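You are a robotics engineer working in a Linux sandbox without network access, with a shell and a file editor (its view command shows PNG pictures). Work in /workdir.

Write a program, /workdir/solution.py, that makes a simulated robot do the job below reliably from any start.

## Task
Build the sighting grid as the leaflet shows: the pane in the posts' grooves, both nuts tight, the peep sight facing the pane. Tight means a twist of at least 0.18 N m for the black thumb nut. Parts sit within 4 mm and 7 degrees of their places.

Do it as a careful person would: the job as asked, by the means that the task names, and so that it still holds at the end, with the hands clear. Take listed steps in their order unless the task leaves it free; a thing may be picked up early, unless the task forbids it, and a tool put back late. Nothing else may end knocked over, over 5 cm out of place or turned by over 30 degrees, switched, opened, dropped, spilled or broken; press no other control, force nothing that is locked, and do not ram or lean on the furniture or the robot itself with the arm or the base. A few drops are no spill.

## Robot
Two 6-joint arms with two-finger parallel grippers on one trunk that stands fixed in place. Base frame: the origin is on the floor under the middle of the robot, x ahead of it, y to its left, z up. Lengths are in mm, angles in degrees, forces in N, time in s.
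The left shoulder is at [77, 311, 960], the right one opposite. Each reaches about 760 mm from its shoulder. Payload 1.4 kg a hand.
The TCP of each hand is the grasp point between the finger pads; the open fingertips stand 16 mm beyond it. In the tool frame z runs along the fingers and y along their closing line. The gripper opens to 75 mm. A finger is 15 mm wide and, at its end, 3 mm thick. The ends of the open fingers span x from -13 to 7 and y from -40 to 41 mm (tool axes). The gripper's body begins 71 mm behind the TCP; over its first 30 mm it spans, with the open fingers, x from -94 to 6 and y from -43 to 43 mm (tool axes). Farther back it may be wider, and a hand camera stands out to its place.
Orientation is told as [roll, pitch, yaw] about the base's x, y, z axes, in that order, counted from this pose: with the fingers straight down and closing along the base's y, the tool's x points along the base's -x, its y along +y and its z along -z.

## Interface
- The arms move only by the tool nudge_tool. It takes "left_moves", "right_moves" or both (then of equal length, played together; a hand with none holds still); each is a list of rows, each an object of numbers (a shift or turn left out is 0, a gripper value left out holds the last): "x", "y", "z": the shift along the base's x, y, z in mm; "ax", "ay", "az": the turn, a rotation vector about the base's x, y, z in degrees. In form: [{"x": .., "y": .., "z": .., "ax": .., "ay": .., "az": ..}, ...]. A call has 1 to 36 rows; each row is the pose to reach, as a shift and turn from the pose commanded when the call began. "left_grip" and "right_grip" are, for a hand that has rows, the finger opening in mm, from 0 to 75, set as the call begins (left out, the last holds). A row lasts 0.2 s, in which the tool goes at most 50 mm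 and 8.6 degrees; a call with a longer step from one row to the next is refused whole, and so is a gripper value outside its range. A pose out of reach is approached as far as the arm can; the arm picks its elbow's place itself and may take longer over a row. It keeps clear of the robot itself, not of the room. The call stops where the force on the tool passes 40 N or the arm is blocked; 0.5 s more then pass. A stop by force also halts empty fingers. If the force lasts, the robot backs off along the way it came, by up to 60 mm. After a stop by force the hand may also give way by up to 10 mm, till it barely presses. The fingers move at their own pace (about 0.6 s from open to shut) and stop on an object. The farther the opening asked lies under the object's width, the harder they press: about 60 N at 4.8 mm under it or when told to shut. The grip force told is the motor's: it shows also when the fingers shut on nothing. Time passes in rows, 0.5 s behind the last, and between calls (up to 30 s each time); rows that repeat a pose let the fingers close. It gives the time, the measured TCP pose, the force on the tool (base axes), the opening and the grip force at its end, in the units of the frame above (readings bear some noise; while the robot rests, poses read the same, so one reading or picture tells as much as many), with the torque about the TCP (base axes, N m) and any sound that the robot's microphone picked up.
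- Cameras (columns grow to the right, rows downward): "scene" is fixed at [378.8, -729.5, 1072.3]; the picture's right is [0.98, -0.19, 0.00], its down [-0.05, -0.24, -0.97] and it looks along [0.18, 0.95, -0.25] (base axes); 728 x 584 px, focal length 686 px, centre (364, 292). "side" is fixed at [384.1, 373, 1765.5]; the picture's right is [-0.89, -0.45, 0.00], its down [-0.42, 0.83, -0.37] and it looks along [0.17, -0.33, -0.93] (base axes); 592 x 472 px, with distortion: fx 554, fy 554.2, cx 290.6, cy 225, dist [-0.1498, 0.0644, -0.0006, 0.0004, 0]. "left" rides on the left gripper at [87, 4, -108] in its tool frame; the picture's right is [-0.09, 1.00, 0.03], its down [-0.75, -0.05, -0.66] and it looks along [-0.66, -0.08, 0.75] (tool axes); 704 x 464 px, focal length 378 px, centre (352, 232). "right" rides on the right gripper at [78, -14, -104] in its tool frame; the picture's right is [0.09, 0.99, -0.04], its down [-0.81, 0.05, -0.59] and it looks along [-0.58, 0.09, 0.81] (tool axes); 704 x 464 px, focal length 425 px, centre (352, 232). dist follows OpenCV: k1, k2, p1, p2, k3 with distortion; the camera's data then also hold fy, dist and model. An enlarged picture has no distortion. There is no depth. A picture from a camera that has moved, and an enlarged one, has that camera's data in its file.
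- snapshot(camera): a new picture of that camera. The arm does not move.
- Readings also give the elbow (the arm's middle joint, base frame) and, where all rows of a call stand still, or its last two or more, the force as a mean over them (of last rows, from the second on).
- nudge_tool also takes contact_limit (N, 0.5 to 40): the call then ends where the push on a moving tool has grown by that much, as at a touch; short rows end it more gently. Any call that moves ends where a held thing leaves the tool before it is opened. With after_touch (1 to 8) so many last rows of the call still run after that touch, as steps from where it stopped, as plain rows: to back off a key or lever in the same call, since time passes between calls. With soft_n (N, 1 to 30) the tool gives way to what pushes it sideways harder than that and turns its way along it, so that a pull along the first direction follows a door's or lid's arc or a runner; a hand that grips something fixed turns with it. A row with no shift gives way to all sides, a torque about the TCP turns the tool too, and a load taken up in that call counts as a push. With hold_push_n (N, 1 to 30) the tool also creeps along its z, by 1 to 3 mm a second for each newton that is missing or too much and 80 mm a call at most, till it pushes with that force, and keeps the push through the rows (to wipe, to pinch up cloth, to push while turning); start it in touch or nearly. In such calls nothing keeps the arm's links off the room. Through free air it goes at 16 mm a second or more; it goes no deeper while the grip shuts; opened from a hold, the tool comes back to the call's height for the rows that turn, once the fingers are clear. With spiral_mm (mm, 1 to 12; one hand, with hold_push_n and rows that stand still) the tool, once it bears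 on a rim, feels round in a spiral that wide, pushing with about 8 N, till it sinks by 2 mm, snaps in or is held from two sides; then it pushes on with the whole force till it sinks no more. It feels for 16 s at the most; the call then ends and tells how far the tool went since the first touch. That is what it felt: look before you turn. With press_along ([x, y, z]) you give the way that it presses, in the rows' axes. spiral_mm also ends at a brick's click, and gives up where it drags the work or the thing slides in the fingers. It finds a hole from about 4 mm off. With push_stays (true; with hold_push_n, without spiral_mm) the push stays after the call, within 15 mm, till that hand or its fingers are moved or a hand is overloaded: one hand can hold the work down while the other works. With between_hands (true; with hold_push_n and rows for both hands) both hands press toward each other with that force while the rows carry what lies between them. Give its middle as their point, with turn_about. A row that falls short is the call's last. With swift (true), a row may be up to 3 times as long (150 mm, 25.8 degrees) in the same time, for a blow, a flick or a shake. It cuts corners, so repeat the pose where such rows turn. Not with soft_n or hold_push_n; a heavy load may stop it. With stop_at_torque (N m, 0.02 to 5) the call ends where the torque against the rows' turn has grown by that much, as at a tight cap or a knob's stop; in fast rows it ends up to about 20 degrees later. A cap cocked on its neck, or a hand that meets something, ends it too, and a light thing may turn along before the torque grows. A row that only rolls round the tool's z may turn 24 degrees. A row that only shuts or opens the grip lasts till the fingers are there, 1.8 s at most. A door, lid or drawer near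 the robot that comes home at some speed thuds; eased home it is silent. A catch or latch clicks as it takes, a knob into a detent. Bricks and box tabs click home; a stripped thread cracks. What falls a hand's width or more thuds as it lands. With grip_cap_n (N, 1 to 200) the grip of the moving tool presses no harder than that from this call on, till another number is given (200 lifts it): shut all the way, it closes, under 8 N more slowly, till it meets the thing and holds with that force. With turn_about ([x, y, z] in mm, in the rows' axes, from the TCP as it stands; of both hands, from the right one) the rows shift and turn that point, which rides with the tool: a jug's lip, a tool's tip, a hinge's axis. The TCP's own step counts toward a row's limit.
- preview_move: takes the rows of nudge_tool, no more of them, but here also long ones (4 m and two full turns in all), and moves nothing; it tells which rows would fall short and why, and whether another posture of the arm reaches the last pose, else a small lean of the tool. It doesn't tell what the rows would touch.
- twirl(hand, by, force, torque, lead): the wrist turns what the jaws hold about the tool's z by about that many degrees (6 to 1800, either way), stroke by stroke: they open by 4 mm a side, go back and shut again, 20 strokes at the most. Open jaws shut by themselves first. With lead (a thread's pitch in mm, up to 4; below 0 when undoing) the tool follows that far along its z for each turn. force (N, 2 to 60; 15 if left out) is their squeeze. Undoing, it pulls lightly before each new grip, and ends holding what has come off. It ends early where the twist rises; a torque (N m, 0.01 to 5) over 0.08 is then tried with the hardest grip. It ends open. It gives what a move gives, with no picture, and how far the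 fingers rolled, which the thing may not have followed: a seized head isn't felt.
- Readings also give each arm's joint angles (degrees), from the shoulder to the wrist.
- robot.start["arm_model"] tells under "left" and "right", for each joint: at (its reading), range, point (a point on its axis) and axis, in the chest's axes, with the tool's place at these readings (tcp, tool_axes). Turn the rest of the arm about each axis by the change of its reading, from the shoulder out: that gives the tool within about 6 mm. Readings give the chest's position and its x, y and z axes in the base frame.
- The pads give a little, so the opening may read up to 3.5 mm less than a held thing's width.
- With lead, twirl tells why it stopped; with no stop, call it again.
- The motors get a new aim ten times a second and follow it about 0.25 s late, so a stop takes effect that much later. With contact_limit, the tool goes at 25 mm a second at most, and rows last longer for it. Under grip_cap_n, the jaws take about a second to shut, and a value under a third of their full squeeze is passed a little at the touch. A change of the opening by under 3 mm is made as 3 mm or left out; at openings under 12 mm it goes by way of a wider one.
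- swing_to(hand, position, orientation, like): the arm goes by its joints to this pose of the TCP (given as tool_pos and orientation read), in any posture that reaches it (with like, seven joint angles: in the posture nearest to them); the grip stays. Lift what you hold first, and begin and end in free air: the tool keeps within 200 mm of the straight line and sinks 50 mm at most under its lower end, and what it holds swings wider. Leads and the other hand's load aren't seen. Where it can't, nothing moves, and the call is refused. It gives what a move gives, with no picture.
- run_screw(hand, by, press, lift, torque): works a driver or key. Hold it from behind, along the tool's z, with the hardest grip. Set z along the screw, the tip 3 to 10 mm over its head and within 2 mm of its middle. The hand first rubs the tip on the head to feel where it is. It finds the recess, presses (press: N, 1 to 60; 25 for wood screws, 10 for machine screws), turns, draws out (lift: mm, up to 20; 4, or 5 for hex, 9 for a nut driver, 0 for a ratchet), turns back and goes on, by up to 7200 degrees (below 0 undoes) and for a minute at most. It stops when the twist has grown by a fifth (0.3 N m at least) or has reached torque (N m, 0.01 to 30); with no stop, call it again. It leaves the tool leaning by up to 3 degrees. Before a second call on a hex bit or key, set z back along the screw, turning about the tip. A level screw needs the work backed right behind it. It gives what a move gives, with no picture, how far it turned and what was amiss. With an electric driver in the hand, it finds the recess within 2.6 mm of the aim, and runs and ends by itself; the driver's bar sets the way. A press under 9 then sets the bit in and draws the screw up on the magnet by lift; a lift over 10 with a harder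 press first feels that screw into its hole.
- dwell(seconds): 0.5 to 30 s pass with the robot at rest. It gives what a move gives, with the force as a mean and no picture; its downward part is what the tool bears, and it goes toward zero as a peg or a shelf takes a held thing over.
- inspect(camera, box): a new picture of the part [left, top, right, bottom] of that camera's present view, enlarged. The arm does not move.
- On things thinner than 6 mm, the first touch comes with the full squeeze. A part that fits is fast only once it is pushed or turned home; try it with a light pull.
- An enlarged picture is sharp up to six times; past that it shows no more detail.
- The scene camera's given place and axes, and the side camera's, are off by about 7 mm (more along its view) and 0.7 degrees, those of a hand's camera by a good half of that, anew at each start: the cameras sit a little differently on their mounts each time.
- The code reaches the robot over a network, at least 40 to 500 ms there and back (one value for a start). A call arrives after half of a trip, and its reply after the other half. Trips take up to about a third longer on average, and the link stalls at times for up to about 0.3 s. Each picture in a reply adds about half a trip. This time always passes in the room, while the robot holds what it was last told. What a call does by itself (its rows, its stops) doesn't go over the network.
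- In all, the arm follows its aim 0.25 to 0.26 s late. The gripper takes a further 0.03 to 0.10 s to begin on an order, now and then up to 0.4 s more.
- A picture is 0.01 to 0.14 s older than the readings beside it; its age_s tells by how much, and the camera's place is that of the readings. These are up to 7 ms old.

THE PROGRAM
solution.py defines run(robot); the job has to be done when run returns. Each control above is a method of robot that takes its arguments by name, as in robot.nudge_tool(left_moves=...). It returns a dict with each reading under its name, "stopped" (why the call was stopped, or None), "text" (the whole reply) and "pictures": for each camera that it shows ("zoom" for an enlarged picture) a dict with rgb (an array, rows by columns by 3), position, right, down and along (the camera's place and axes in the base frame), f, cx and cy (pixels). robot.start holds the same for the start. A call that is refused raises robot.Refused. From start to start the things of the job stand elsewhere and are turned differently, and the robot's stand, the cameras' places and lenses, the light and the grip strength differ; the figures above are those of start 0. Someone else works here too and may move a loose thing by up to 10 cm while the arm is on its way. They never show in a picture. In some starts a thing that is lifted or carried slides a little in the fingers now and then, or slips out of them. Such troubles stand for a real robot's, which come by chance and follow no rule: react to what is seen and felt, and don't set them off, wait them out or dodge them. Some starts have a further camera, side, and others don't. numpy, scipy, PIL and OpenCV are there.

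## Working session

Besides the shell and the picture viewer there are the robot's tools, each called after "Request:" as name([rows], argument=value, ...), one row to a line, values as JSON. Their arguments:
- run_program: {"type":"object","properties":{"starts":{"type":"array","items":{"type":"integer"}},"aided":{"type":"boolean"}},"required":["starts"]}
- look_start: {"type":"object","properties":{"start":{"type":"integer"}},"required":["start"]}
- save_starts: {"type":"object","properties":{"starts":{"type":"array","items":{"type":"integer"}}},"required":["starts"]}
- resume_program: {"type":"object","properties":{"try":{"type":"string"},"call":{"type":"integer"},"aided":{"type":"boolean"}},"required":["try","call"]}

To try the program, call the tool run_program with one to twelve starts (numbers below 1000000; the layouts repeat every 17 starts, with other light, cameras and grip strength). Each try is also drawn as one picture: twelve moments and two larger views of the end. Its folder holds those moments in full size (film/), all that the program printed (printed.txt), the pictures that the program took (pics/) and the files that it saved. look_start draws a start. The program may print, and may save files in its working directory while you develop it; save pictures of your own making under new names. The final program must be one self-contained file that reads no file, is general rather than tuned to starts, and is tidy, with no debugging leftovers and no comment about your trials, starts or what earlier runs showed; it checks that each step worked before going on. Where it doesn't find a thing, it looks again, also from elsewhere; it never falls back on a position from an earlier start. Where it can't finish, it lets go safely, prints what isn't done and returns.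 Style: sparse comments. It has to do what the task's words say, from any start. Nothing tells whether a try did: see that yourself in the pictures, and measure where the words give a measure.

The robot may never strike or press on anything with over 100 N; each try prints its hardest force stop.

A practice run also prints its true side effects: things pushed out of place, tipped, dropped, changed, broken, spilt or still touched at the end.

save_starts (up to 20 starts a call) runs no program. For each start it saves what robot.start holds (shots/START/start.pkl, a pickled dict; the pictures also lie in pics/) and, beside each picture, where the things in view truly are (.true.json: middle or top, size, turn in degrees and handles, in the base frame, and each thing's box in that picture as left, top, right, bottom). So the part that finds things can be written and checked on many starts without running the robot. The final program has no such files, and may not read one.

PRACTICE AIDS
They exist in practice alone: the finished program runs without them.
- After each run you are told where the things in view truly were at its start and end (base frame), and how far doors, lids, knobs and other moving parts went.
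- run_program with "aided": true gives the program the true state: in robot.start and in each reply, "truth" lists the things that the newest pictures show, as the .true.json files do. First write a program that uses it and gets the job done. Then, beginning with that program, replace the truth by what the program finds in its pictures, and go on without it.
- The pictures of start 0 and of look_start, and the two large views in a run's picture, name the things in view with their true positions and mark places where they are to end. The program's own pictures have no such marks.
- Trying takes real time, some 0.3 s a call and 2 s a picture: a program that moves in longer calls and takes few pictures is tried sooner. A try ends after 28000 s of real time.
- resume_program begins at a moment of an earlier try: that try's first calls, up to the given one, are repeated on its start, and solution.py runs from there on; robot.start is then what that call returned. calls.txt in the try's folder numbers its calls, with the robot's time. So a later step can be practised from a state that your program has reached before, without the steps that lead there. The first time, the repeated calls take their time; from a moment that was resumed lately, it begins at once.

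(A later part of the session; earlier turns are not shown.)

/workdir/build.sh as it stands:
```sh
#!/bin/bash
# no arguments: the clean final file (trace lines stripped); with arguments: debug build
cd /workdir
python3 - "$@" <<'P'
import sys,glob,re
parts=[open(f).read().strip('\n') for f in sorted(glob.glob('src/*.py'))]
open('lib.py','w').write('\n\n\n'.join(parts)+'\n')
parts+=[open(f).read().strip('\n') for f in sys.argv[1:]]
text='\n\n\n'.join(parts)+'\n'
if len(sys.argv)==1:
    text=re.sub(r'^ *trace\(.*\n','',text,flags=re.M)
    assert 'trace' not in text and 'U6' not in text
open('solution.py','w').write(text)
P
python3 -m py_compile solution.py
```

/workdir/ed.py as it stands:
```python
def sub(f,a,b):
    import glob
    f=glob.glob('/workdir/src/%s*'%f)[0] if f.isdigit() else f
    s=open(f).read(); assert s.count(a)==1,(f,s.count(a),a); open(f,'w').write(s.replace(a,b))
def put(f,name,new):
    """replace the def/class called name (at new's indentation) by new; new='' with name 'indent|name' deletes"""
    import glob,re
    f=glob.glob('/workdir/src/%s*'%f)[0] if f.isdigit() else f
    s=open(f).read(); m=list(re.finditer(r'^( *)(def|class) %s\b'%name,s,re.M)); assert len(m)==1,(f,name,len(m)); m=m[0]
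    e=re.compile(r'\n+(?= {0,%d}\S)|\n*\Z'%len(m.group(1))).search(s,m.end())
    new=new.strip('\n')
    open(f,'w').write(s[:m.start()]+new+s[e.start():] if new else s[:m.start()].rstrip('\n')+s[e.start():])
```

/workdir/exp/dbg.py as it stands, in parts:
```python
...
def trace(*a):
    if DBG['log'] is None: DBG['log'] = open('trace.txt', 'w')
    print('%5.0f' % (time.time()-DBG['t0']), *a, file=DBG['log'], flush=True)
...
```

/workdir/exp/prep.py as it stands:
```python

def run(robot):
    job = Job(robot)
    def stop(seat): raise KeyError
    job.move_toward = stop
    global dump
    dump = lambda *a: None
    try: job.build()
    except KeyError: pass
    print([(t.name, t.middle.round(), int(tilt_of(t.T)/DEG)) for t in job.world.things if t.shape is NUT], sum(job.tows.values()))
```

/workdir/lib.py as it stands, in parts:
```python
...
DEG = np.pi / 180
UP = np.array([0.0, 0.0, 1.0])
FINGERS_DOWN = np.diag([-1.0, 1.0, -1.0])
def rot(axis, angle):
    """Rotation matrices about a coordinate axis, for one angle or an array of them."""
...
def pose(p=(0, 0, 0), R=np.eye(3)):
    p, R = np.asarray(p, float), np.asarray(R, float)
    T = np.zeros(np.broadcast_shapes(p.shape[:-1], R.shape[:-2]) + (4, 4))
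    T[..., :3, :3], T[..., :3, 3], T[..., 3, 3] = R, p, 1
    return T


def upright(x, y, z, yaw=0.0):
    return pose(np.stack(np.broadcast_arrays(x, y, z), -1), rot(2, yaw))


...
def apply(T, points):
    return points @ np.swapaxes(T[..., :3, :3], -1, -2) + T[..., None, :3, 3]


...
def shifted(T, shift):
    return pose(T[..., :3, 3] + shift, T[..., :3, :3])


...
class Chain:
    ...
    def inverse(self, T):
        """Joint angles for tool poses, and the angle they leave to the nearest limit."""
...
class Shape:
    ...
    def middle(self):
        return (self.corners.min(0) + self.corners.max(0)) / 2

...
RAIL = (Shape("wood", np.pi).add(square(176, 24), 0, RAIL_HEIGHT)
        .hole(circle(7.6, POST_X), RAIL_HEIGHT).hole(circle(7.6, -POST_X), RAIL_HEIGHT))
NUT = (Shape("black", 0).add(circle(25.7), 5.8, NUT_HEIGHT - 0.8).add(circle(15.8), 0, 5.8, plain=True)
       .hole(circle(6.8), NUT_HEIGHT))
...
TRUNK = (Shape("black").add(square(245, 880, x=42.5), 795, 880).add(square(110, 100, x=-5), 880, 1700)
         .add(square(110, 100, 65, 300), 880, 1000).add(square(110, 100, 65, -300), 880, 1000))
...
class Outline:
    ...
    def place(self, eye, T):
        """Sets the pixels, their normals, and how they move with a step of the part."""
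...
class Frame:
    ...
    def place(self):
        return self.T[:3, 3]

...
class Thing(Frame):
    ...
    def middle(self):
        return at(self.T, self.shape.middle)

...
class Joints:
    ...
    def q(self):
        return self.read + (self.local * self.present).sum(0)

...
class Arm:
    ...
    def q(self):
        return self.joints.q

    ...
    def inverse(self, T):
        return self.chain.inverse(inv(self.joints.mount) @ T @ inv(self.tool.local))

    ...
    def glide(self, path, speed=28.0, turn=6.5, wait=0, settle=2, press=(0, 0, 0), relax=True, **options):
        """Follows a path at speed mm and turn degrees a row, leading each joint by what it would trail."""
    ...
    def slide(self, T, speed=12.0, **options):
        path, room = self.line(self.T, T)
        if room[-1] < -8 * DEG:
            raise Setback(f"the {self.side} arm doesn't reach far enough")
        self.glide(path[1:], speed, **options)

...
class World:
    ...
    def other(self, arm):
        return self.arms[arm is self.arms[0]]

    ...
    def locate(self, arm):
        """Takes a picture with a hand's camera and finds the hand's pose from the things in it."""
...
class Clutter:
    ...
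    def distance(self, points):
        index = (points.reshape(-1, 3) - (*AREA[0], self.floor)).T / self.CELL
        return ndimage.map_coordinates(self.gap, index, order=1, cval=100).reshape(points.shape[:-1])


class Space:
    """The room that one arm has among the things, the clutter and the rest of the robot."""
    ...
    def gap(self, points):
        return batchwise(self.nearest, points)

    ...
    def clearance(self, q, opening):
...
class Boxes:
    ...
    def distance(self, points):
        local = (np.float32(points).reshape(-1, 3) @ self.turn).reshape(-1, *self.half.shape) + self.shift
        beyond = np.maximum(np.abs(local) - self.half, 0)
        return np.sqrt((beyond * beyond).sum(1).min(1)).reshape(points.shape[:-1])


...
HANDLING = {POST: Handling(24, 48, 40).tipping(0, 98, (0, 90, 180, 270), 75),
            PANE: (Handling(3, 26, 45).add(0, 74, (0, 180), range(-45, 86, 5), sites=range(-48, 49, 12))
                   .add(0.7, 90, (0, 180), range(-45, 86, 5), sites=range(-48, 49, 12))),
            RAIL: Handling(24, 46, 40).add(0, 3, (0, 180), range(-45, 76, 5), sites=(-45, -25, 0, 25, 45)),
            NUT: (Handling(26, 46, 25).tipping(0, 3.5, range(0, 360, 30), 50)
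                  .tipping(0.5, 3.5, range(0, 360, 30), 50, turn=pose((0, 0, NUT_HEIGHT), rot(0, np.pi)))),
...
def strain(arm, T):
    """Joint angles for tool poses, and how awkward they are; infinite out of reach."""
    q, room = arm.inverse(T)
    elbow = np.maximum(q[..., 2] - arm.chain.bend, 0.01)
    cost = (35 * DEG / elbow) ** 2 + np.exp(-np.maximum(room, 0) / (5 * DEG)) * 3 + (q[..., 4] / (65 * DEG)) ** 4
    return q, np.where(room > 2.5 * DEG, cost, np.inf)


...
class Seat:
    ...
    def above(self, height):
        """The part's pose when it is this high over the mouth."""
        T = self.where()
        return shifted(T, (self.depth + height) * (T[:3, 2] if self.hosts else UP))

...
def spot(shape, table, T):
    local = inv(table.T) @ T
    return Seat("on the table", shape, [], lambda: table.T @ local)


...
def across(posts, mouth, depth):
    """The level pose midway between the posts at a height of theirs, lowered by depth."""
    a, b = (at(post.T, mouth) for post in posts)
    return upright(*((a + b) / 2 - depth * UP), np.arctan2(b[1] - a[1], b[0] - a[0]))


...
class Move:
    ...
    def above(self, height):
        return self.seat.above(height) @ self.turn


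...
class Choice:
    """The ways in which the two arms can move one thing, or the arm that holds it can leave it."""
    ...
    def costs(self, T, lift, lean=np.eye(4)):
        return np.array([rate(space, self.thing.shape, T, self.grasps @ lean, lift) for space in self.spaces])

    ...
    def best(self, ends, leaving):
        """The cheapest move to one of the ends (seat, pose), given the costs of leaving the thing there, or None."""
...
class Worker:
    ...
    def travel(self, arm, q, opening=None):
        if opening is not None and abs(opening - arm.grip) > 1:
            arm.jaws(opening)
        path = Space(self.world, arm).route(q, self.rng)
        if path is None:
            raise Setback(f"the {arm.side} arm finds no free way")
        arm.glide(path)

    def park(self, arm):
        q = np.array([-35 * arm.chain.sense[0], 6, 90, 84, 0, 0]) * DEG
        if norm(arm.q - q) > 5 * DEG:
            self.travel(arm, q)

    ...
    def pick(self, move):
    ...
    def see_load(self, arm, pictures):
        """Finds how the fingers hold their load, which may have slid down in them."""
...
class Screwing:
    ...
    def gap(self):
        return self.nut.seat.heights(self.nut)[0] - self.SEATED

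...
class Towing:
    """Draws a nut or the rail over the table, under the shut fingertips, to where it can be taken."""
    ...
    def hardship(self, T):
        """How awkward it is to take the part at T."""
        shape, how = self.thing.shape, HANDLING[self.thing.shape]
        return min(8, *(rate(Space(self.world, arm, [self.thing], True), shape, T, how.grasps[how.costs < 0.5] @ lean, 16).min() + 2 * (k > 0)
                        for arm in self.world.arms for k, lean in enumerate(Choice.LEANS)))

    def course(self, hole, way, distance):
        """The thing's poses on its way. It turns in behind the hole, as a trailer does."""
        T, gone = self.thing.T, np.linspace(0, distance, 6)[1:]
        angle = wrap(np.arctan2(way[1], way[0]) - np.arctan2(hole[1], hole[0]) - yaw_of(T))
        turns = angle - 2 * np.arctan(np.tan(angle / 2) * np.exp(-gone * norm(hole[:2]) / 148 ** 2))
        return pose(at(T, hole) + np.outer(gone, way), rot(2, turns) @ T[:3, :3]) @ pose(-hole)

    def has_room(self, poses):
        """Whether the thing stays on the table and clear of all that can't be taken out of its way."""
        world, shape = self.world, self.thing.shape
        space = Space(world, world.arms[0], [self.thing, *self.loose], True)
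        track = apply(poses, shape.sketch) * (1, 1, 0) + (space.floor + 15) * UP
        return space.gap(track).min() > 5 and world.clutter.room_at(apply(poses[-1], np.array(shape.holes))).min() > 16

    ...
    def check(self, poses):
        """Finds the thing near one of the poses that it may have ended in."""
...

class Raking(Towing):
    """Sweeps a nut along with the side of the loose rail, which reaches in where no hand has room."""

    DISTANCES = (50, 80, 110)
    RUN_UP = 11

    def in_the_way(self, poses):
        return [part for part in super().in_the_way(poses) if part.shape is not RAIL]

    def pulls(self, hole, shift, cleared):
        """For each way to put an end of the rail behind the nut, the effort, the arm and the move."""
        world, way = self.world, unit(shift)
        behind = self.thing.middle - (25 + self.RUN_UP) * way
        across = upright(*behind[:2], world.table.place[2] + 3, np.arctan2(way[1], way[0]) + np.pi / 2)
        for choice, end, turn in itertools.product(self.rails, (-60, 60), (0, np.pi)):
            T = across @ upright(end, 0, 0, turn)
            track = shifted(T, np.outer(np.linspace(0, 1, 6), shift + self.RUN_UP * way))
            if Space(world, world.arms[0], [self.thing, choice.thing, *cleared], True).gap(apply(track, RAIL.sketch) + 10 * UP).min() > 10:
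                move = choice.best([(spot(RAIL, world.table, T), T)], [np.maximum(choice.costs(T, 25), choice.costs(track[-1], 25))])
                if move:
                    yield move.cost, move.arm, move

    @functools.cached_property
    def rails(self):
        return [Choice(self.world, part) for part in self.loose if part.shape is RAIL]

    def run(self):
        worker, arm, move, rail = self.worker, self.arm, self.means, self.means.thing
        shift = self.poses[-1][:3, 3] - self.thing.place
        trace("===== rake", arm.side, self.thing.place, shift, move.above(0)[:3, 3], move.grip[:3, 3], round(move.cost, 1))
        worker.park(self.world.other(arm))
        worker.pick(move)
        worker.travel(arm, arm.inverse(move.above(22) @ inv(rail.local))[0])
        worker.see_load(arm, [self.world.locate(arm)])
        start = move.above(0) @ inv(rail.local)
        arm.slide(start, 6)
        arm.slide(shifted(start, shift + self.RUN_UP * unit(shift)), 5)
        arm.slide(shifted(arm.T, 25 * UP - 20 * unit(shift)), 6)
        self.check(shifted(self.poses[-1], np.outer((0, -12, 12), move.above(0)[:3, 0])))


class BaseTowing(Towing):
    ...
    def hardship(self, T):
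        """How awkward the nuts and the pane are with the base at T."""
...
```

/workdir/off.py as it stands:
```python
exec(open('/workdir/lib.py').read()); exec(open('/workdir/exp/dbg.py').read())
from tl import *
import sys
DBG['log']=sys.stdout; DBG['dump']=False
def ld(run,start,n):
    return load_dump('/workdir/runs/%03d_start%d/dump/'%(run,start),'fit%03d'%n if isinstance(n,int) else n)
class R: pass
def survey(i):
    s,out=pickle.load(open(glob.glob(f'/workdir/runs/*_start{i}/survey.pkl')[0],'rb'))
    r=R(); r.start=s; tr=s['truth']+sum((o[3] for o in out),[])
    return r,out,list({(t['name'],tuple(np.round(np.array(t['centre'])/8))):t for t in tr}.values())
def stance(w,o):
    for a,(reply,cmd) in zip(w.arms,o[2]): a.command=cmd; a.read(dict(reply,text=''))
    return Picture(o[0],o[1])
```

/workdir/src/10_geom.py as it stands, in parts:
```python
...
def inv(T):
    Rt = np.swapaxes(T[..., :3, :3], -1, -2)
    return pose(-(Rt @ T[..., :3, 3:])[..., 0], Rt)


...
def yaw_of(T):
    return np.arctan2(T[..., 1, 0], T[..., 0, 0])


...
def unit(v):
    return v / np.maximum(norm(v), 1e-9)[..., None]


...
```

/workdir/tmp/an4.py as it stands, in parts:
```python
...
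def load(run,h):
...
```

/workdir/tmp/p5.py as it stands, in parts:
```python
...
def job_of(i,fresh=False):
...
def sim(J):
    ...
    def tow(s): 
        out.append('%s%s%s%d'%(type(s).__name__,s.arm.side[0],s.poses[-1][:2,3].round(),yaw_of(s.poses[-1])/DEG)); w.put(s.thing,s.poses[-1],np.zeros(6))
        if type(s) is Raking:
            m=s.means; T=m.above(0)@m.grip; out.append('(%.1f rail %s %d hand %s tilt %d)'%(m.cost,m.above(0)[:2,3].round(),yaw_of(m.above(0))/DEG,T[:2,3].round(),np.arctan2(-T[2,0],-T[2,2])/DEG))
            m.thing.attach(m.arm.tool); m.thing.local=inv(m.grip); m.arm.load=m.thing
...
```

```bash
cd /workdir && export OMP_NUM_THREADS=1 OPENBLAS_NUM_THREADS=1; (cat tmp/p5.py; cat <<'E'
w,J=ld(43,1006,'step1'); t=min((t for t in w.things if t.shape is NUT),key=lambda t:t.place[0])
Towing.plan=lambda s,b:None
s=Raking(J,t); ch=s.rails[0]; print(ch.taking.min(1),[(a,HANDLING[RAIL].grasps[k][:3,3].round(),round(ch.taking[a,k],1)) for a,k in np.argwhere(np.isfinite(ch.taking))][:12])
for ang in (-75,-60,-45,-30,30,45,60,75):
    way=np.array([np.cos(ang*DEG),np.sin(ang*DEG),0])
    for d in (50,80):
        poses=s.course(NUT.holes[0],way,d); o='%d %d %s %.1f'%(ang,d,s.has_room(poses),s.hardship(poses[-1]))
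        behind=t.middle-36*way; across=upright(*behind[:2], w.table.place[2] + 3, ang*DEG + np.pi / 2)
        end=60 if ang<0 else -60
        T=across@upright(end,0,0,0); track=shifted(T,np.outer(np.linspace(0,1,6),(d+11)*way)); sp=Space(w,w.arms[0],[t,ch.thing],True); P=apply(track,RAIL.sketch)+10*UP
        print(o,'gap',sp.boxes.distance(P).min().round(),w.clutter.distance(P).min().round(),'start',ch.costs(T,25).min(1),'end',ch.costs(track[-1],25).min(1),'both',np.maximum(ch.costs(T,25),ch.costs(track[-1],25)).min(1))
E
)|python3 - | sed 's/np.int64//g; s/np.float64//g; s/array//g'
```

```text
[3.07 2.52] [((0), ([-48.,   0.,  19.]), (3.3)), ((0), ([-47.,   0.,  19.]), (3.3)), ((0), ([-47.,   0.,  19.]), (3.3)), ((0), ([-46.,   0.,  20.]), (3.3)), ((0), ([-45.,   0.,  20.]), (3.3)), ((0), ([-44.,  -0.,  20.]), (3.3)), ((0), ([-44.,  -0.,  19.]), (3.4)), ((0), ([-28.,   0.,  19.]), (3.1)), ((0), ([-27.,   0.,  19.]), (3.1)), ((0), ([-27.,   0.,  19.]), (3.1)), ((0), ([-26.,   0.,  20.]), (3.1)), ((1), ([-49.,   0.,  20.]), (3.3))]
-75 50 True 8.0 gap 0.0 100.0 start [0.36  inf] end [0.37  inf] both [1.23  inf]
-75 80 True 3.4 gap 0.0 74.0 start [0.36  inf] end [0.39 1.17] both [1.44  inf]
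-60 50 True 8.0 gap 0.0 99.0 start [inf inf] end [0.35  inf] both [inf inf]
-60 80 True 2.9 gap 0.0 78.0 start [inf inf] end [0.4 inf] both [inf inf]
-45 50 True 8.0 gap 0.0 100.0 start [inf inf] end [0.34 3.69] both [inf inf]
-45 80 True 8.0 gap 0.0 89.0 start [inf inf] end [0.35 1.36] both [inf inf]
-30 50 True 8.0 gap 13.0 100.0 start [inf inf] end [1.27 1.64] both [inf inf]
-30 80 True 8.0 gap 0.0 100.0 start [inf inf] end [0.33 0.59] both [inf inf]
30 50 True 8.0 gap 31.0 40.0 start [inf inf] end [0.38 0.39] both [inf inf]
30 80 True 2.7 gap 2.0 40.0 start [inf inf] end [0.34 0.42] both [inf inf]
45 50 True 8.0 gap 0.0 66.0 start [0.68 0.4 ] end [0.4  0.45] both [inf inf]
45 80 True 8.0 gap 0.0 66.0 start [0.68 0.4 ] end [0.37 0.52] both [inf inf]
60 50 True 8.0 gap 0.0 84.0 start [0.93 0.43] end [0.4  0.54] both [ inf 0.76]
60 80 True 8.0 gap 0.0 84.0 start [0.93 0.43] end [0.38 0.7 ] both [inf inf]
75 50 True 8.0 gap 0.0 93.0 start [0.62 0.55] end [0.39 0.84] both [inf 1.1]
75 80 True 8.0 gap 0.0 93.0 start [0.62 0.55] end [0.37 1.16] both [ inf 2.38]
```

```bash
cd /workdir && export OMP_NUM_THREADS=1 OPENBLAS_NUM_THREADS=1; (cat tmp/p5.py; cat <<'E'
for spec in ((43,1006,'step2'),(43,1023,'step2')):
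  w,J=ld(*spec); t=min((t for t in w.things if t.shape is NUT),key=lambda t:t.place[0])
  for ang in (-80,-70,-60,-45,-30,-15,0,15,30,45,60,75):
    way=np.array([np.cos(ang*DEG),np.sin(ang*DEG),0]); o='%d'%ang
    A=np.array(list(itertools.product((-10,0,10),(-30,-15,0,15,30),(35,40,45,50,55,60),(1,-1))))
    off,tilt,lean,side=A.T
    R=rot(2,(ang+off+90*side)*DEG)@rot(0,side*lean*DEG)@rot(1,-tilt*DEG)@FINGERS_DOWN
    corners=np.array([[7,0,16],[-4.6,0,16]]); low=(R@corners.T)[:,2].min(1)
    c=np.c_[np.full(len(R),-4),-4*side,np.full(len(R),6)]
    tool=pose(t.place+16*UP-20*way,R)@pose(-c)
    for a in w.arms:
        st=np.stack([shifted(tool,14*UP),tool,shifted(tool,80*way)],1); q,cost=strain(a,st); cost=cost.max(1); g=np.flatnonzero(cost<4)
        if not len(g): continue
        sp=Space(w,a,[t],True); gap=sp.clearance(q[g].reshape(-1,6),0).reshape(len(g),-1); k=gap.min(1).argmax(); j=g[k]
        o+=' | %s %s gap %s cost %.1f dir %s tip z %.1f'%(a.side[0],A[j],gap[k].round(1),cost[j],R[j][:,2].round(1),tool[j][2,3]+low[j]-t.place[2])
    print(o)
E
)|python3 - | sed 's/np.int64//g; s/np.float64//g; s/array//g; s/  */ /g'
```

```text
-80 | l [ 10 -30 40 1] gap [-22.3 -22.5 -17.1] cost 0.6 dir [-0.7 0.4 -0.7] tip z 11.7 | r [ 10 -30 35 1] gap [ -8. -9.4 -13.8] cost 0.8 dir [-0.6 0.3 -0.7] tip z 11.0
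-70 | l [ 10 -30 35 1] gap [-13.7 -16.5 -13.8] cost 0.3 dir [-0.7 0.2 -0.7] tip z 11.0 | r [ 0 -30 35 1] gap [-11.1 -12.1 -13.8] cost 0.8 dir [-0.6 0.3 -0.7] tip z 11.0
-60 | l [ 10 -30 35 1] gap [ -6.7 -7.4 -14.7] cost 0.2 dir [-0.7 0.1 -0.7] tip z 11.0 | r [ 10 -15 40 1] gap [-11.9 -12.1 -10.6] cost 0.6 dir [-0.6 0.3 -0.7] tip z 11.1
-45 | l [10 30 50 -1] gap [-8.8 -8.8 -7.3] cost 1.0 dir [-0.8 -0. -0.6] tip z 10.0 | r [10 0 50 1] gap [-9.7 -7.4 -5.7] cost 0.7 dir [-0.6 0.4 -0.6] tip z 12.6
-30 | l [ 0 30 50 -1] gap [-7.4 -6.9 -7. ] cost 0.8 dir [-0.8 -0.1 -0.6] tip z 10.0 | r [10 0 50 1] gap [-10.6 -3.9 -5.7] cost 2.1 dir [-0.7 0.3 -0.6] tip z 12.6
-15 | l [10 0 55 -1] gap [-10.5 -9.9 -11.1] cost 1.6 dir [-0.8 0.1 -0.6] tip z 13.5 | r [10 15 50 1] gap [-11.2 -6.2 -2.7] cost 1.9 dir [-0.7 0.3 -0.6] tip z 11.0
0 | l [ 0 0 50 1] gap [-11.2 -7. -5.3] cost 1.3 dir [-0.8 0. -0.6] tip z 12.6 | r [-10 15 55 1] gap [-10.8 -4.6 -10.3] cost 3.1 dir [-0.7 0.4 -0.6] tip z 12.1
15 | l [-10 15 55 -1] gap [-12. -5.1 -10.3] cost 0.4 dir [-0.8 -0.3 -0.6] tip z 12.1 | r [-10 30 50 1] gap [-11.8 -5.2 -5.5] cost 1.7 dir [-0.7 0.4 -0.6] tip z 10.0
30 | l [-10 0 55 -1] gap [-11.5 -4.2 -12.6] cost 0.3 dir [-0.8 -0.3 -0.6] tip z 13.5 | r [-10 30 35 1] gap [-14.1 -14.2 6.1] cost 2.6 dir [-0.6 0.3 -0.7] tip z 6.7
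45 | l [-10 0 55 -1] gap [-11.1 -4.6 -12.6] cost 0.5 dir [-0.7 -0.5 -0.6] tip z 13.5 | r [-10 -30 35 -1] gap [-12.6 -5.8 -13.8] cost 3.8 dir [-0.7 0.1 -0.7] tip z 11.0
60 | l [-10 -30 35 -1] gap [ -7.5 -1.4 -15. ] cost 0.2 dir [-0.7 -0.1 -0.7] tip z 11.0
75 | l [-10 -30 35 -1] gap [ -8.5 -8.5 -13.8] cost 0.2 dir [-0.7 -0.2 -0.7] tip z 11.0
-80 | l [ 10 -30 40 1] gap [-20.8 -22.8 -17. ] cost 0.8 dir [-0.7 0.4 -0.7] tip z 11.7 | r [ 10 -30 35 1] gap [ -8.7 -12.8 -13.7] cost 0.8 dir [-0.6 0.3 -0.7] tip z 11.0
-70 | l [ 10 -30 35 1] gap [-11.8 -16.5 -13.7] cost 0.3 dir [-0.7 0.2 -0.7] tip z 11.0 | r [ 10 -30 35 1] gap [-11.1 -4.7 -13.7] cost 2.5 dir [-0.7 0.2 -0.7] tip z 11.0
-60 | l [ 10 -30 35 1] gap [ -9.3 -7.4 -13.7] cost 0.2 dir [-0.7 0.1 -0.7] tip z 11.0 | r [ 10 -15 45 1] gap [-12.3 -11.8 -15.9] cost 0.7 dir [-0.6 0.4 -0.7] tip z 11.9
-45 | l [10 30 50 -1] gap [-12. -7.2 -8.8] cost 1.2 dir [-0.8 -0. -0.6] tip z 10.0 | r [ 10 -15 40 1] gap [-12.3 -12.1 -11.2] cost 2.0 dir [-0.7 0.1 -0.7] tip z 11.1
-30 | l [ 0 30 50 -1] gap [-12.4 -5.8 -8.8] cost 0.9 dir [-0.8 -0.1 -0.6] tip z 10.0 | r [10 0 50 1] gap [-13.4 -11.6 -6.2] cost 2.0 dir [-0.7 0.3 -0.6] tip z 12.6
-15 | l [ 0 15 55 -1] gap [-14.6 -9.4 -12.6] cost 1.4 dir [-0.8 -0. -0.6] tip z 12.1 | r [-10 0 55 1] gap [-14.7 -10.9 -13. ] cost 3.0 dir [-0.7 0.3 -0.6] tip z 13.5
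0 | l [10 0 55 1] gap [-13.4 -14.5 -11.9] cost 1.7 dir [-0.8 -0.1 -0.6] tip z 13.5 | r [10 30 50 1] gap [-15.6 -10.5 -8.8] cost 2.6 dir [-0.7 0.4 -0.6] tip z 10.0
15 | l [-10 0 55 1] gap [-13.4 -15.2 -11.3] cost 1.2 dir [-0.8 -0.1 -0.6] tip z 13.5 | r [-10 30 55 1] gap [-14.7 -9.3 -11.6] cost 3.4 dir [-0.8 0.4 -0.5] tip z 11.2
30 | l [-10 15 60 -1] gap [-15.2 -11.1 -14.6] cost 0.6 dir [-0.7 -0.5 -0.5] tip z 13.2 | r [-10 30 35 1] gap [-15.4 -13.6 6.2] cost 2.5 dir [-0.6 0.3 -0.7] tip z 6.7
45 | l [-10 -30 35 -1] gap [-15.3 -11.3 -13.7] cost 0.2 dir [-0.7 0.1 -0.7] tip z 11.0 | r [-10 -30 35 -1] gap [-13.5 -13.3 -13.7] cost 3.7 dir [-0.7 0.1 -0.7] tip z 11.0
60 | l [-10 -30 35 -1] gap [-10.7 -5.9 -14. ] cost 0.2 dir [-0.7 -0.1 -0.7] tip z 11.0
75 | l [-10 -30 35 -1] gap [-10. -12.5 -13.7] cost 0.2 dir [-0.7 -0.2 -0.7] tip z 11.0
```

```bash
cd /workdir && export OMP_NUM_THREADS=1 OPENBLAS_NUM_THREADS=1; python3 - <<'E'
from ed import *
put('87','Raking','''
class Raking(Towing):
    """Sweeps a nut along with the side of the loose rail, which reaches in where no hand has room."""

    DISTANCES = (60, 80, 105)
    RUN_UP = 10

    def in_the_way(self, poses):
        return [part for part in super().in_the_way(poses) if part.shape is not RAIL]

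    @functools.cached_property
    def rails(self):
        return [Choice(self.world, part) for part in self.loose if part.shape is RAIL]

    def pulls(self, hole, shift, cleared):
        """For each way to sweep with an end of the rail, the effort, the arm, and the move with the rail's track."""
        world, way, gone = self.world, unit(shift), np.linspace(0, 1, 7)
        behind = np.r_[self.thing.middle[:2], world.table.place[2] + 3] - (26 + self.RUN_UP) * way
        for choice, end, swing, turn in itertools.product(self.rails, (-62, 62), (0, 12, 22), (0, np.pi)):
            yaws = np.arctan2(way[1], way[0]) + np.pi / 2 + np.sign(end) * swing * DEG * (2 * gone - 1)
            track = pose(behind + np.outer(gone, shift + self.RUN_UP * way), rot(2, yaws)) @ upright(end, 0, 0, turn)
            if Space(world, world.arms[0], [self.thing, choice.thing, *cleared], True).gap(apply(track, RAIL.sketch) + 10 * UP).min() > 10:
                start = spot(RAIL, world.table, track[0]), track[0]
                if move := choice.best([start], [np.max([choice.costs(T, 25) for T in track[::3]], 0)]):
                    yield move.cost + swing / 50, move.arm, (move, track)

    def run(self):
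        worker, arm, (move, track) = self.worker, self.arm, self.means
        trace("===== rake", arm.side, self.thing.place, self.poses[-1, :3, 3], (yaw_of(track[[0, -1]]) / DEG).round(), move.grip[:3, 3], round(move.cost, 1))
        worker.park(self.world.other(arm))
        worker.pick(move)
        worker.travel(arm, arm.inverse(move.above(22) @ inv(arm.load.local))[0])
        worker.see_load(arm, [self.world.locate(arm)])
        tools = track @ inv(arm.load.local)
        arm.slide(tools[0], 6)
        arm.glide(arm.inverse(tools[1:])[0], 5)
        arm.glide(arm.inverse(shifted(tools[-2:-4:-1], np.outer((0, 25), UP)))[0], 8)
        self.check(shifted(self.poses[-1], np.outer((0, -12, 12), track[-1, :3, 0])))
''')
sub('tmp/p5.py',"m=s.means;","m,tr=s.means; out.append(str([int(yaw_of(x)/DEG) for x in tr[::6]]));")
E
grep -A2 "^def yaw_of" src/10_geom.py; ./build.sh exp/dbg.py exp/prep.py; (cat tmp/p5.py; cat <<'E'
for spec in ((43,1006,'step1'),(43,1023,'step1'),(42,1006,'step1'),3):
    J=job_of(3) if spec==3 else ld(*spec)[1]; t0=time.time()
    print(sim(J),int(time.time()-t0))
E
)|python3 -
```

```text
def yaw_of(T):
    return np.arctan2(T[..., 1, 0], T[..., 0, 0])

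Rakingr[264. 167.]-5 [142, 97] (3.7 rail [190.  58.] 141 hand [231.  26.] tilt 40) rail> 0.8r40 post 0.4l35 post 0.2l45 pane 0.3l20 rail 0.9l-19 nut 0.5l45 Sl0/235 nut 1.8r25 Sl0/230 stem 0.4l25 peep 1.5l-9 36
Rakingr[260. 174.]-4 [142, 97] (3.4 rail [187.  65.] 141 hand [227.  34.] tilt 40) rail> 0.8r40 post 0.4l35 post 0.2l45 pane 0.3l25 rail 0.9l-19 nut 0.5l45 Sl0/235 nut 1.2l40 Sl0/230 stem 0.4l25 peep 1.4l-9 38
Rakingr[264. 167.]-8 [142, 97] (3.7 rail [190.  58.] 142 hand [231.  27.] tilt 40) rail> 0.8r40 post 0.4l35 post 0.2l45 pane 0.3l20 rail 0.9l-19 nut 0.5l45 Sl0/235 nut 1.9r25 Sl0/230 stem 0.4l25 peep 1.4l-9 35
rail 3.3r40L Towingr[216.  49.]-5 post 0.4l35 post 0.2l45 pane 0.3l25 rail 0.6l25 nut 0.5l45 Sl0/235 nut 1.1l-29 Sl0/230 stem 0.4l30 peep 1.4l-9 45
```

```bash
cd /workdir && export OMP_NUM_THREADS=1 OPENBLAS_NUM_THREADS=1; python3 - <<'E'
from ed import *
sub('87','(-62, 62), (0, 12, 22), (0, np.pi))','(-66, -50, -34, 34, 50, 66), (0, 12, 22, 30), (0, np.pi))')
E
./build.sh exp/dbg.py exp/prep.py; (cat tmp/p5.py; cat <<'E'
def pulls(s,hole,shift,cl,f=Raking.pulls):
    for e,a,(m,tr) in f(s,hole,shift,cl):
        print('   ',shift[:2].round(),round(s.hardship(shifted(s.thing.T,shift)),1),round(e,1),a.side,[int(yaw_of(x)/DEG) for x in tr[::6]],tr[0,:2,3].round(),m.grip[0,3].round(),m.lean[1,1]<1); yield e,a,(m,tr)
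Raking.pulls=pulls
for spec in ((43,1006,'step1'),3,(43,1023,'step2')):
    J=job_of(3) if spec==3 else ld(*spec)[1]; t0=time.time()
    print(sim(J),int(time.time()-t0))
E
)|python3 - | tail -50
```

```text
    [70. 40.] 2.7 4.2 left [131, 107] [185.  47.] -47.0 True
    [70. 40.] 2.7 3.9 right [142, 97] [193.  56.] -52.0 True
    [70. 40.] 2.7 4.4 left [131, 107] [174.  59.] -47.0 True
    [70. 40.] 2.7 4.5 right [142, 97] [180.  66.] -52.0 True
    [70. 40.] 2.7 5.4 left [142, 97] [168.  75.] -47.0 True
    [91. 53.] 0.8 3.9 right [142, 97] [193.  56.] -52.0 True
    [91. 53.] 0.8 4.1 right [149, 90] [198.  63.] -51.0 True
    [91. 53.] 0.8 4.5 right [142, 97] [180.  66.] -52.0 True
    [91. 53.] 0.8 4.2 right [149, 90] [184.  71.] -52.0 True
    [91. 53.] 0.8 5.4 left [142, 97] [168.  75.] -47.0 True
    [75. 75.] 0.6 4.3 right [157, 112] [178.  76.] -52.0 True
    [75. 75.] 0.6 5.2 right [165, 105] [180.  80.] -51.0 True
    [ 75. -75.] 0.6 5.3 left [-165, -105] [180. 149.] -47.0 True
Rakingr[264. 167.]-5 [142, 97] (3.5 rail [193.  56.] 141 hand [234.  24.] tilt 40) rail> 0.8r40 post 0.4l35 post 0.2l45 pane 0.3l20 rail 0.9l-19 nut 0.5l45 Sl0/235 nut 1.8r25 Sl0/230 stem 0.4l25 peep 1.5l-9 105
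rail 3.3r40L Towingr[216.  49.]-5 post 0.4l35 post 0.2l45 pane 0.3l25 rail 0.6l25 nut 0.5l45 Sl0/235 nut 1.1l-29 Sl0/230 stem 0.4l30 peep 1.4l-9 45
Towingl[209.  52.]-4 post 0.4l35 post 0.2l45 pane 0.3l25 rail 0.6l25 nut 0.5l45 Sl0/235 nut 1.1l-29 Sl0/230 stem 0.4l25 peep 1.4l-9 27
```

```bash
cd /workdir && export OMP_NUM_THREADS=1 OPENBLAS_NUM_THREADS=1; python3 - <<'E'
from ed import *
sub('87','for part in self.loose if part.shape is RAIL]','for part in self.world.things if part.shape is RAIL and not (part.seat and part.seat.depth)]')
E
./build.sh exp/dbg.py exp/prep.py; (cat tmp/p5.py; cat <<'E'
def pulls(s,hole,shift,cl,f=Raking.pulls):
    L=list(f(s,hole,shift,cl))
    if L:
        e,a,(m,tr)=min(L,key=lambda x:x[0])
        print('   ',len(L),shift[:2].round(),round(s.hardship(shifted(s.thing.T,shift)),1),round(e,1),a.side,[int(yaw_of(x)/DEG) for x in tr[::6]],tr[0,:2,3].round(),m.grip[0,3].round(),m.lean[1,1]<1)
    return L
Raking.pulls=pulls
for spec in (3,(43,1023,'step2'),(43,1006,'step2')):
    J=job_of(3) if spec==3 else ld(*spec)[1]; t0=time.time()
    print(sim(J),int(time.time()-t0))
E
)|python3 - | tail -50
```

```text
rail 3.3r40L Towingr[216.  49.]-5 post 0.4l35 post 0.2l45 pane 0.3l25 rail 0.6l25 nut 0.5l45 Sl0/235 nut 1.1l-29 Sl0/230 stem 0.4l30 peep 1.4l-9 47
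    1 [52. 30.] 0.6 2.3 right [131, 107] [181.  55.] -52.0 False
    4 [43. 43.] 0.7 1.7 right [147, 123] [198.  60.] -51.0 False
    3 [70. 40.] 0.6 1.9 right [142, 97] [189.  63.] -52.0 False
    2 [57. 57.] 0.6 2.1 right [157, 112] [189.  77.] -51.0 False
    4 [91. 53.] 0.7 1.9 right [142, 97] [189.  63.] -52.0 False
    2 [75. 75.] 0.6 2.4 right [157, 112] [174.  83.] -52.0 False
Rakingr[211. 164.]-4 [147, 123] (1.5 rail [198.  60.] 146 hand [241.  32.] tilt 35) rail> 0.7r35 post 0.4l35 post 0.2l45 pane 0.3l25 rail 0.6l25 nut 0.5l45 Sl0/235 nut 1.0l-24 Sl0/230 stem 0.4l25 peep 1.4l-9 172
    1 [52. 30.] 0.7 2.4 right [131, 107] [184.  47.] -52.0 False
    5 [43. 43.] 1.2 1.8 right [147, 123] [201.  53.] -51.0 False
    3 [70. 40.] 0.6 2.0 right [142, 97] [192.  55.] -52.0 False
    3 [57. 57.] 0.7 2.2 right [157, 112] [192.  69.] -51.0 False
    4 [91. 53.] 0.9 2.0 right [142, 97] [192.  55.] -52.0 False
    2 [75. 75.] 0.6 2.6 right [157, 112] [177.  75.] -52.0 False
Rakingr[241. 154.]-6 [142, 97] (1.6 rail [192.  55.] 141 hand [233.  24.] tilt 40) rail> 0.8r40 post 0.4l35 post 0.2l45 pane 0.3l20 rail 0.9l-19 nut 0.5l45 Sl0/235 nut 0.6l30 Sl0/230 stem 0.4l25 peep 3.0l0L 149
```

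```bash
cd /workdir && export OMP_NUM_THREADS=1 OPENBLAS_NUM_THREADS=1; sed -n '/^class Clutter/,$p' src/65_search.py; (cat tmp/p5.py; cat <<'E'
J=job_of(3,True); w=J.world
for y in range(160,-1,-16): print(y,w.clutter.distance(np.array([[x,y,w.table.place[2]+13.] for x in range(110,270,12)])).round())
t0=time.time(); print(sim(J),int(time.time()-t0))
E
)|python3 - | tail -50
```

```text
class Clutter:
    """What else stands on the table: columns that rise as long as no view shows the table through them."""

    CELL = 8.0

    def __init__(self, world, views):
        self.floor = world.table.place[2]
        cells = np.float32(ground(AREA, self.CELL, self.floor)[:, :, None] + np.outer(np.arange(44) * self.CELL, UP))
        green, other = np.zeros((2,) + cells.shape[:3], np.uint8)
        for view in views:
            seen = view.sample(np.dstack([cv2.erode(view.green, np.ones((5, 5))), (1 - view.green) * view.open]), cells)
            green += seen[..., 0]
            other += seen[..., 1]
        on_table = np.maximum.accumulate(ndimage.maximum_filter1d(green[..., 0] > other[..., 0], 15, 1))
        on_table = ndimage.minimum_filter1d(on_table, 3, 0)
        self.room = ndimage.distance_transform_edt(np.pad(on_table & (green[..., 0] >= other[..., 0]), 1))[1:-1, 1:-1] * self.CELL
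        solid = np.minimum.accumulate((other > 8 * green)[..., 1:], 2) & on_table[..., None]
        solid &= solid[..., 2:3]
        # Wide things that show no top are the leaflets, which lean back.
        leaning = ndimage.binary_opening(solid[..., 24], np.ones((7, 1)))
        leaning = ndimage.binary_dilation(leaning, np.ones((3, 1)), 6, solid[..., 0])
        solid &= np.arange(solid.shape[2]) < np.where(leaning, 1.75 * np.cumsum(leaning, 0) - 1.5, np.inf)[..., None]
        self.gap = np.float32(ndimage.distance_transform_edt(~np.dstack([solid[..., :1], solid])) - 0.3) * self.CELL

    def room_at(self, points):
        """How far it is from points on the table to its edge or to anything that isn't its green top."""
        return ndimage.map_coordinates(self.room, (points[:, :2] - AREA[0]).T / self.CELL, order=1)

    def distance(self, points):
        index = (points.reshape(-1, 3) - (*AREA[0], self.floor)).T / self.CELL
        return ndimage.map_coordinates(self.gap, index, order=1, cval=100).reshape(points.shape[:-1])
3 11 base 3/0 0 1 1 1 2 1 1 1 1 1 1
160 [100. 100. 100. 100.  19.  26.  35.  46.  57.  69.  80.  92. 104. 115.]
144 [100. 100. 100. 100.   7.  18.  30.  42.  54.  66.  78.  90. 102. 114.]
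128 [100. 100. 100. 100.   6.  18.  30.  42.  54.  66.  78.  90. 102. 114.]
112 [100. 100. 100. 100.   6.  18.  30.  42.  54.  66.  78.  90. 102. 114.]
96 [100. 100. 100. 100.   6.  18.  30.  42.  54.  66.  78.  90. 102. 114.]
80 [100. 100. 100. 100.   6.  18.  30.  42.  54.  66.  78.  90. 102. 114.]
64 [100. 100. 100. 100.   6.  18.  30.  42.  54.  66.  78.  90. 102. 114.]
48 [100. 100. 100. 100.  12.  21.  32.  43.  55.  67.  79.  90. 102. 114.]
32 [100. 100. 100. 100.  27.  32.  40.  50.  60.  71.  82.  94. 105. 117.]
16 [100. 100. 100. 100.  42.  46.  52.  60.  69.  79.  89. 100. 111. 122.]
0 [100. 100. 100. 100.  58.  61.  66.  72.  80.  88.  98. 108. 118. 128.]
rail 3.3r40L Towingr[217.  48.]-10 post 0.4l35 post 0.2l45 pane 0.3l25 rail 0.6l25 nut 0.5l45 Sl0/235 nut 1.1l-29 Sl0/225 stem 0.4l30 peep 1.4l-9 53
```

```bash
cd /workdir && export OMP_NUM_THREADS=1 OPENBLAS_NUM_THREADS=1; grep -n "^AREA" src/*.py; python3 - <<'E'
from ed import *
sub('65','        solid &= solid[..., 2:3]\n','        solid &= solid[..., 2:3] & (cells[..., :1, 0] > TRUNK.corners[:, 0].max() + self.CELL)\n')
sub('87','(-66, -50, -34, 34, 50, 66), (0, 12, 22, 30), (0, np.pi))','(-62, -46, 46, 62), (0, 12, 22), (0, np.pi))')
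E
./build.sh exp/dbg.py exp/prep.py; (cat tmp/p5.py; cat <<'E'
J=job_of(3,True); w=J.world
t0=time.time(); print(sim(J),int(time.time()-t0))
E
)|python3 - | tail -50
```

```text
src/65_search.py:1:AREA = np.array([[150, -620], [870, 620]])
3 11 base 3/0 0 1 1 1 2 1 1 1 1 1 1
Rakingr[268. 171.]-10 [142, 97] (3.5 rail [194.  62.] 141 hand [235.  30.] tilt 40) rail> 0.8r40 post 0.4l35 post 0.2l45 pane 0.3l25 rail 0.9l-19 nut 0.5l45 Sl0/235 nut 1.3l10 Sl0/225 stem 0.4l30 peep 1.4l-9 58
```

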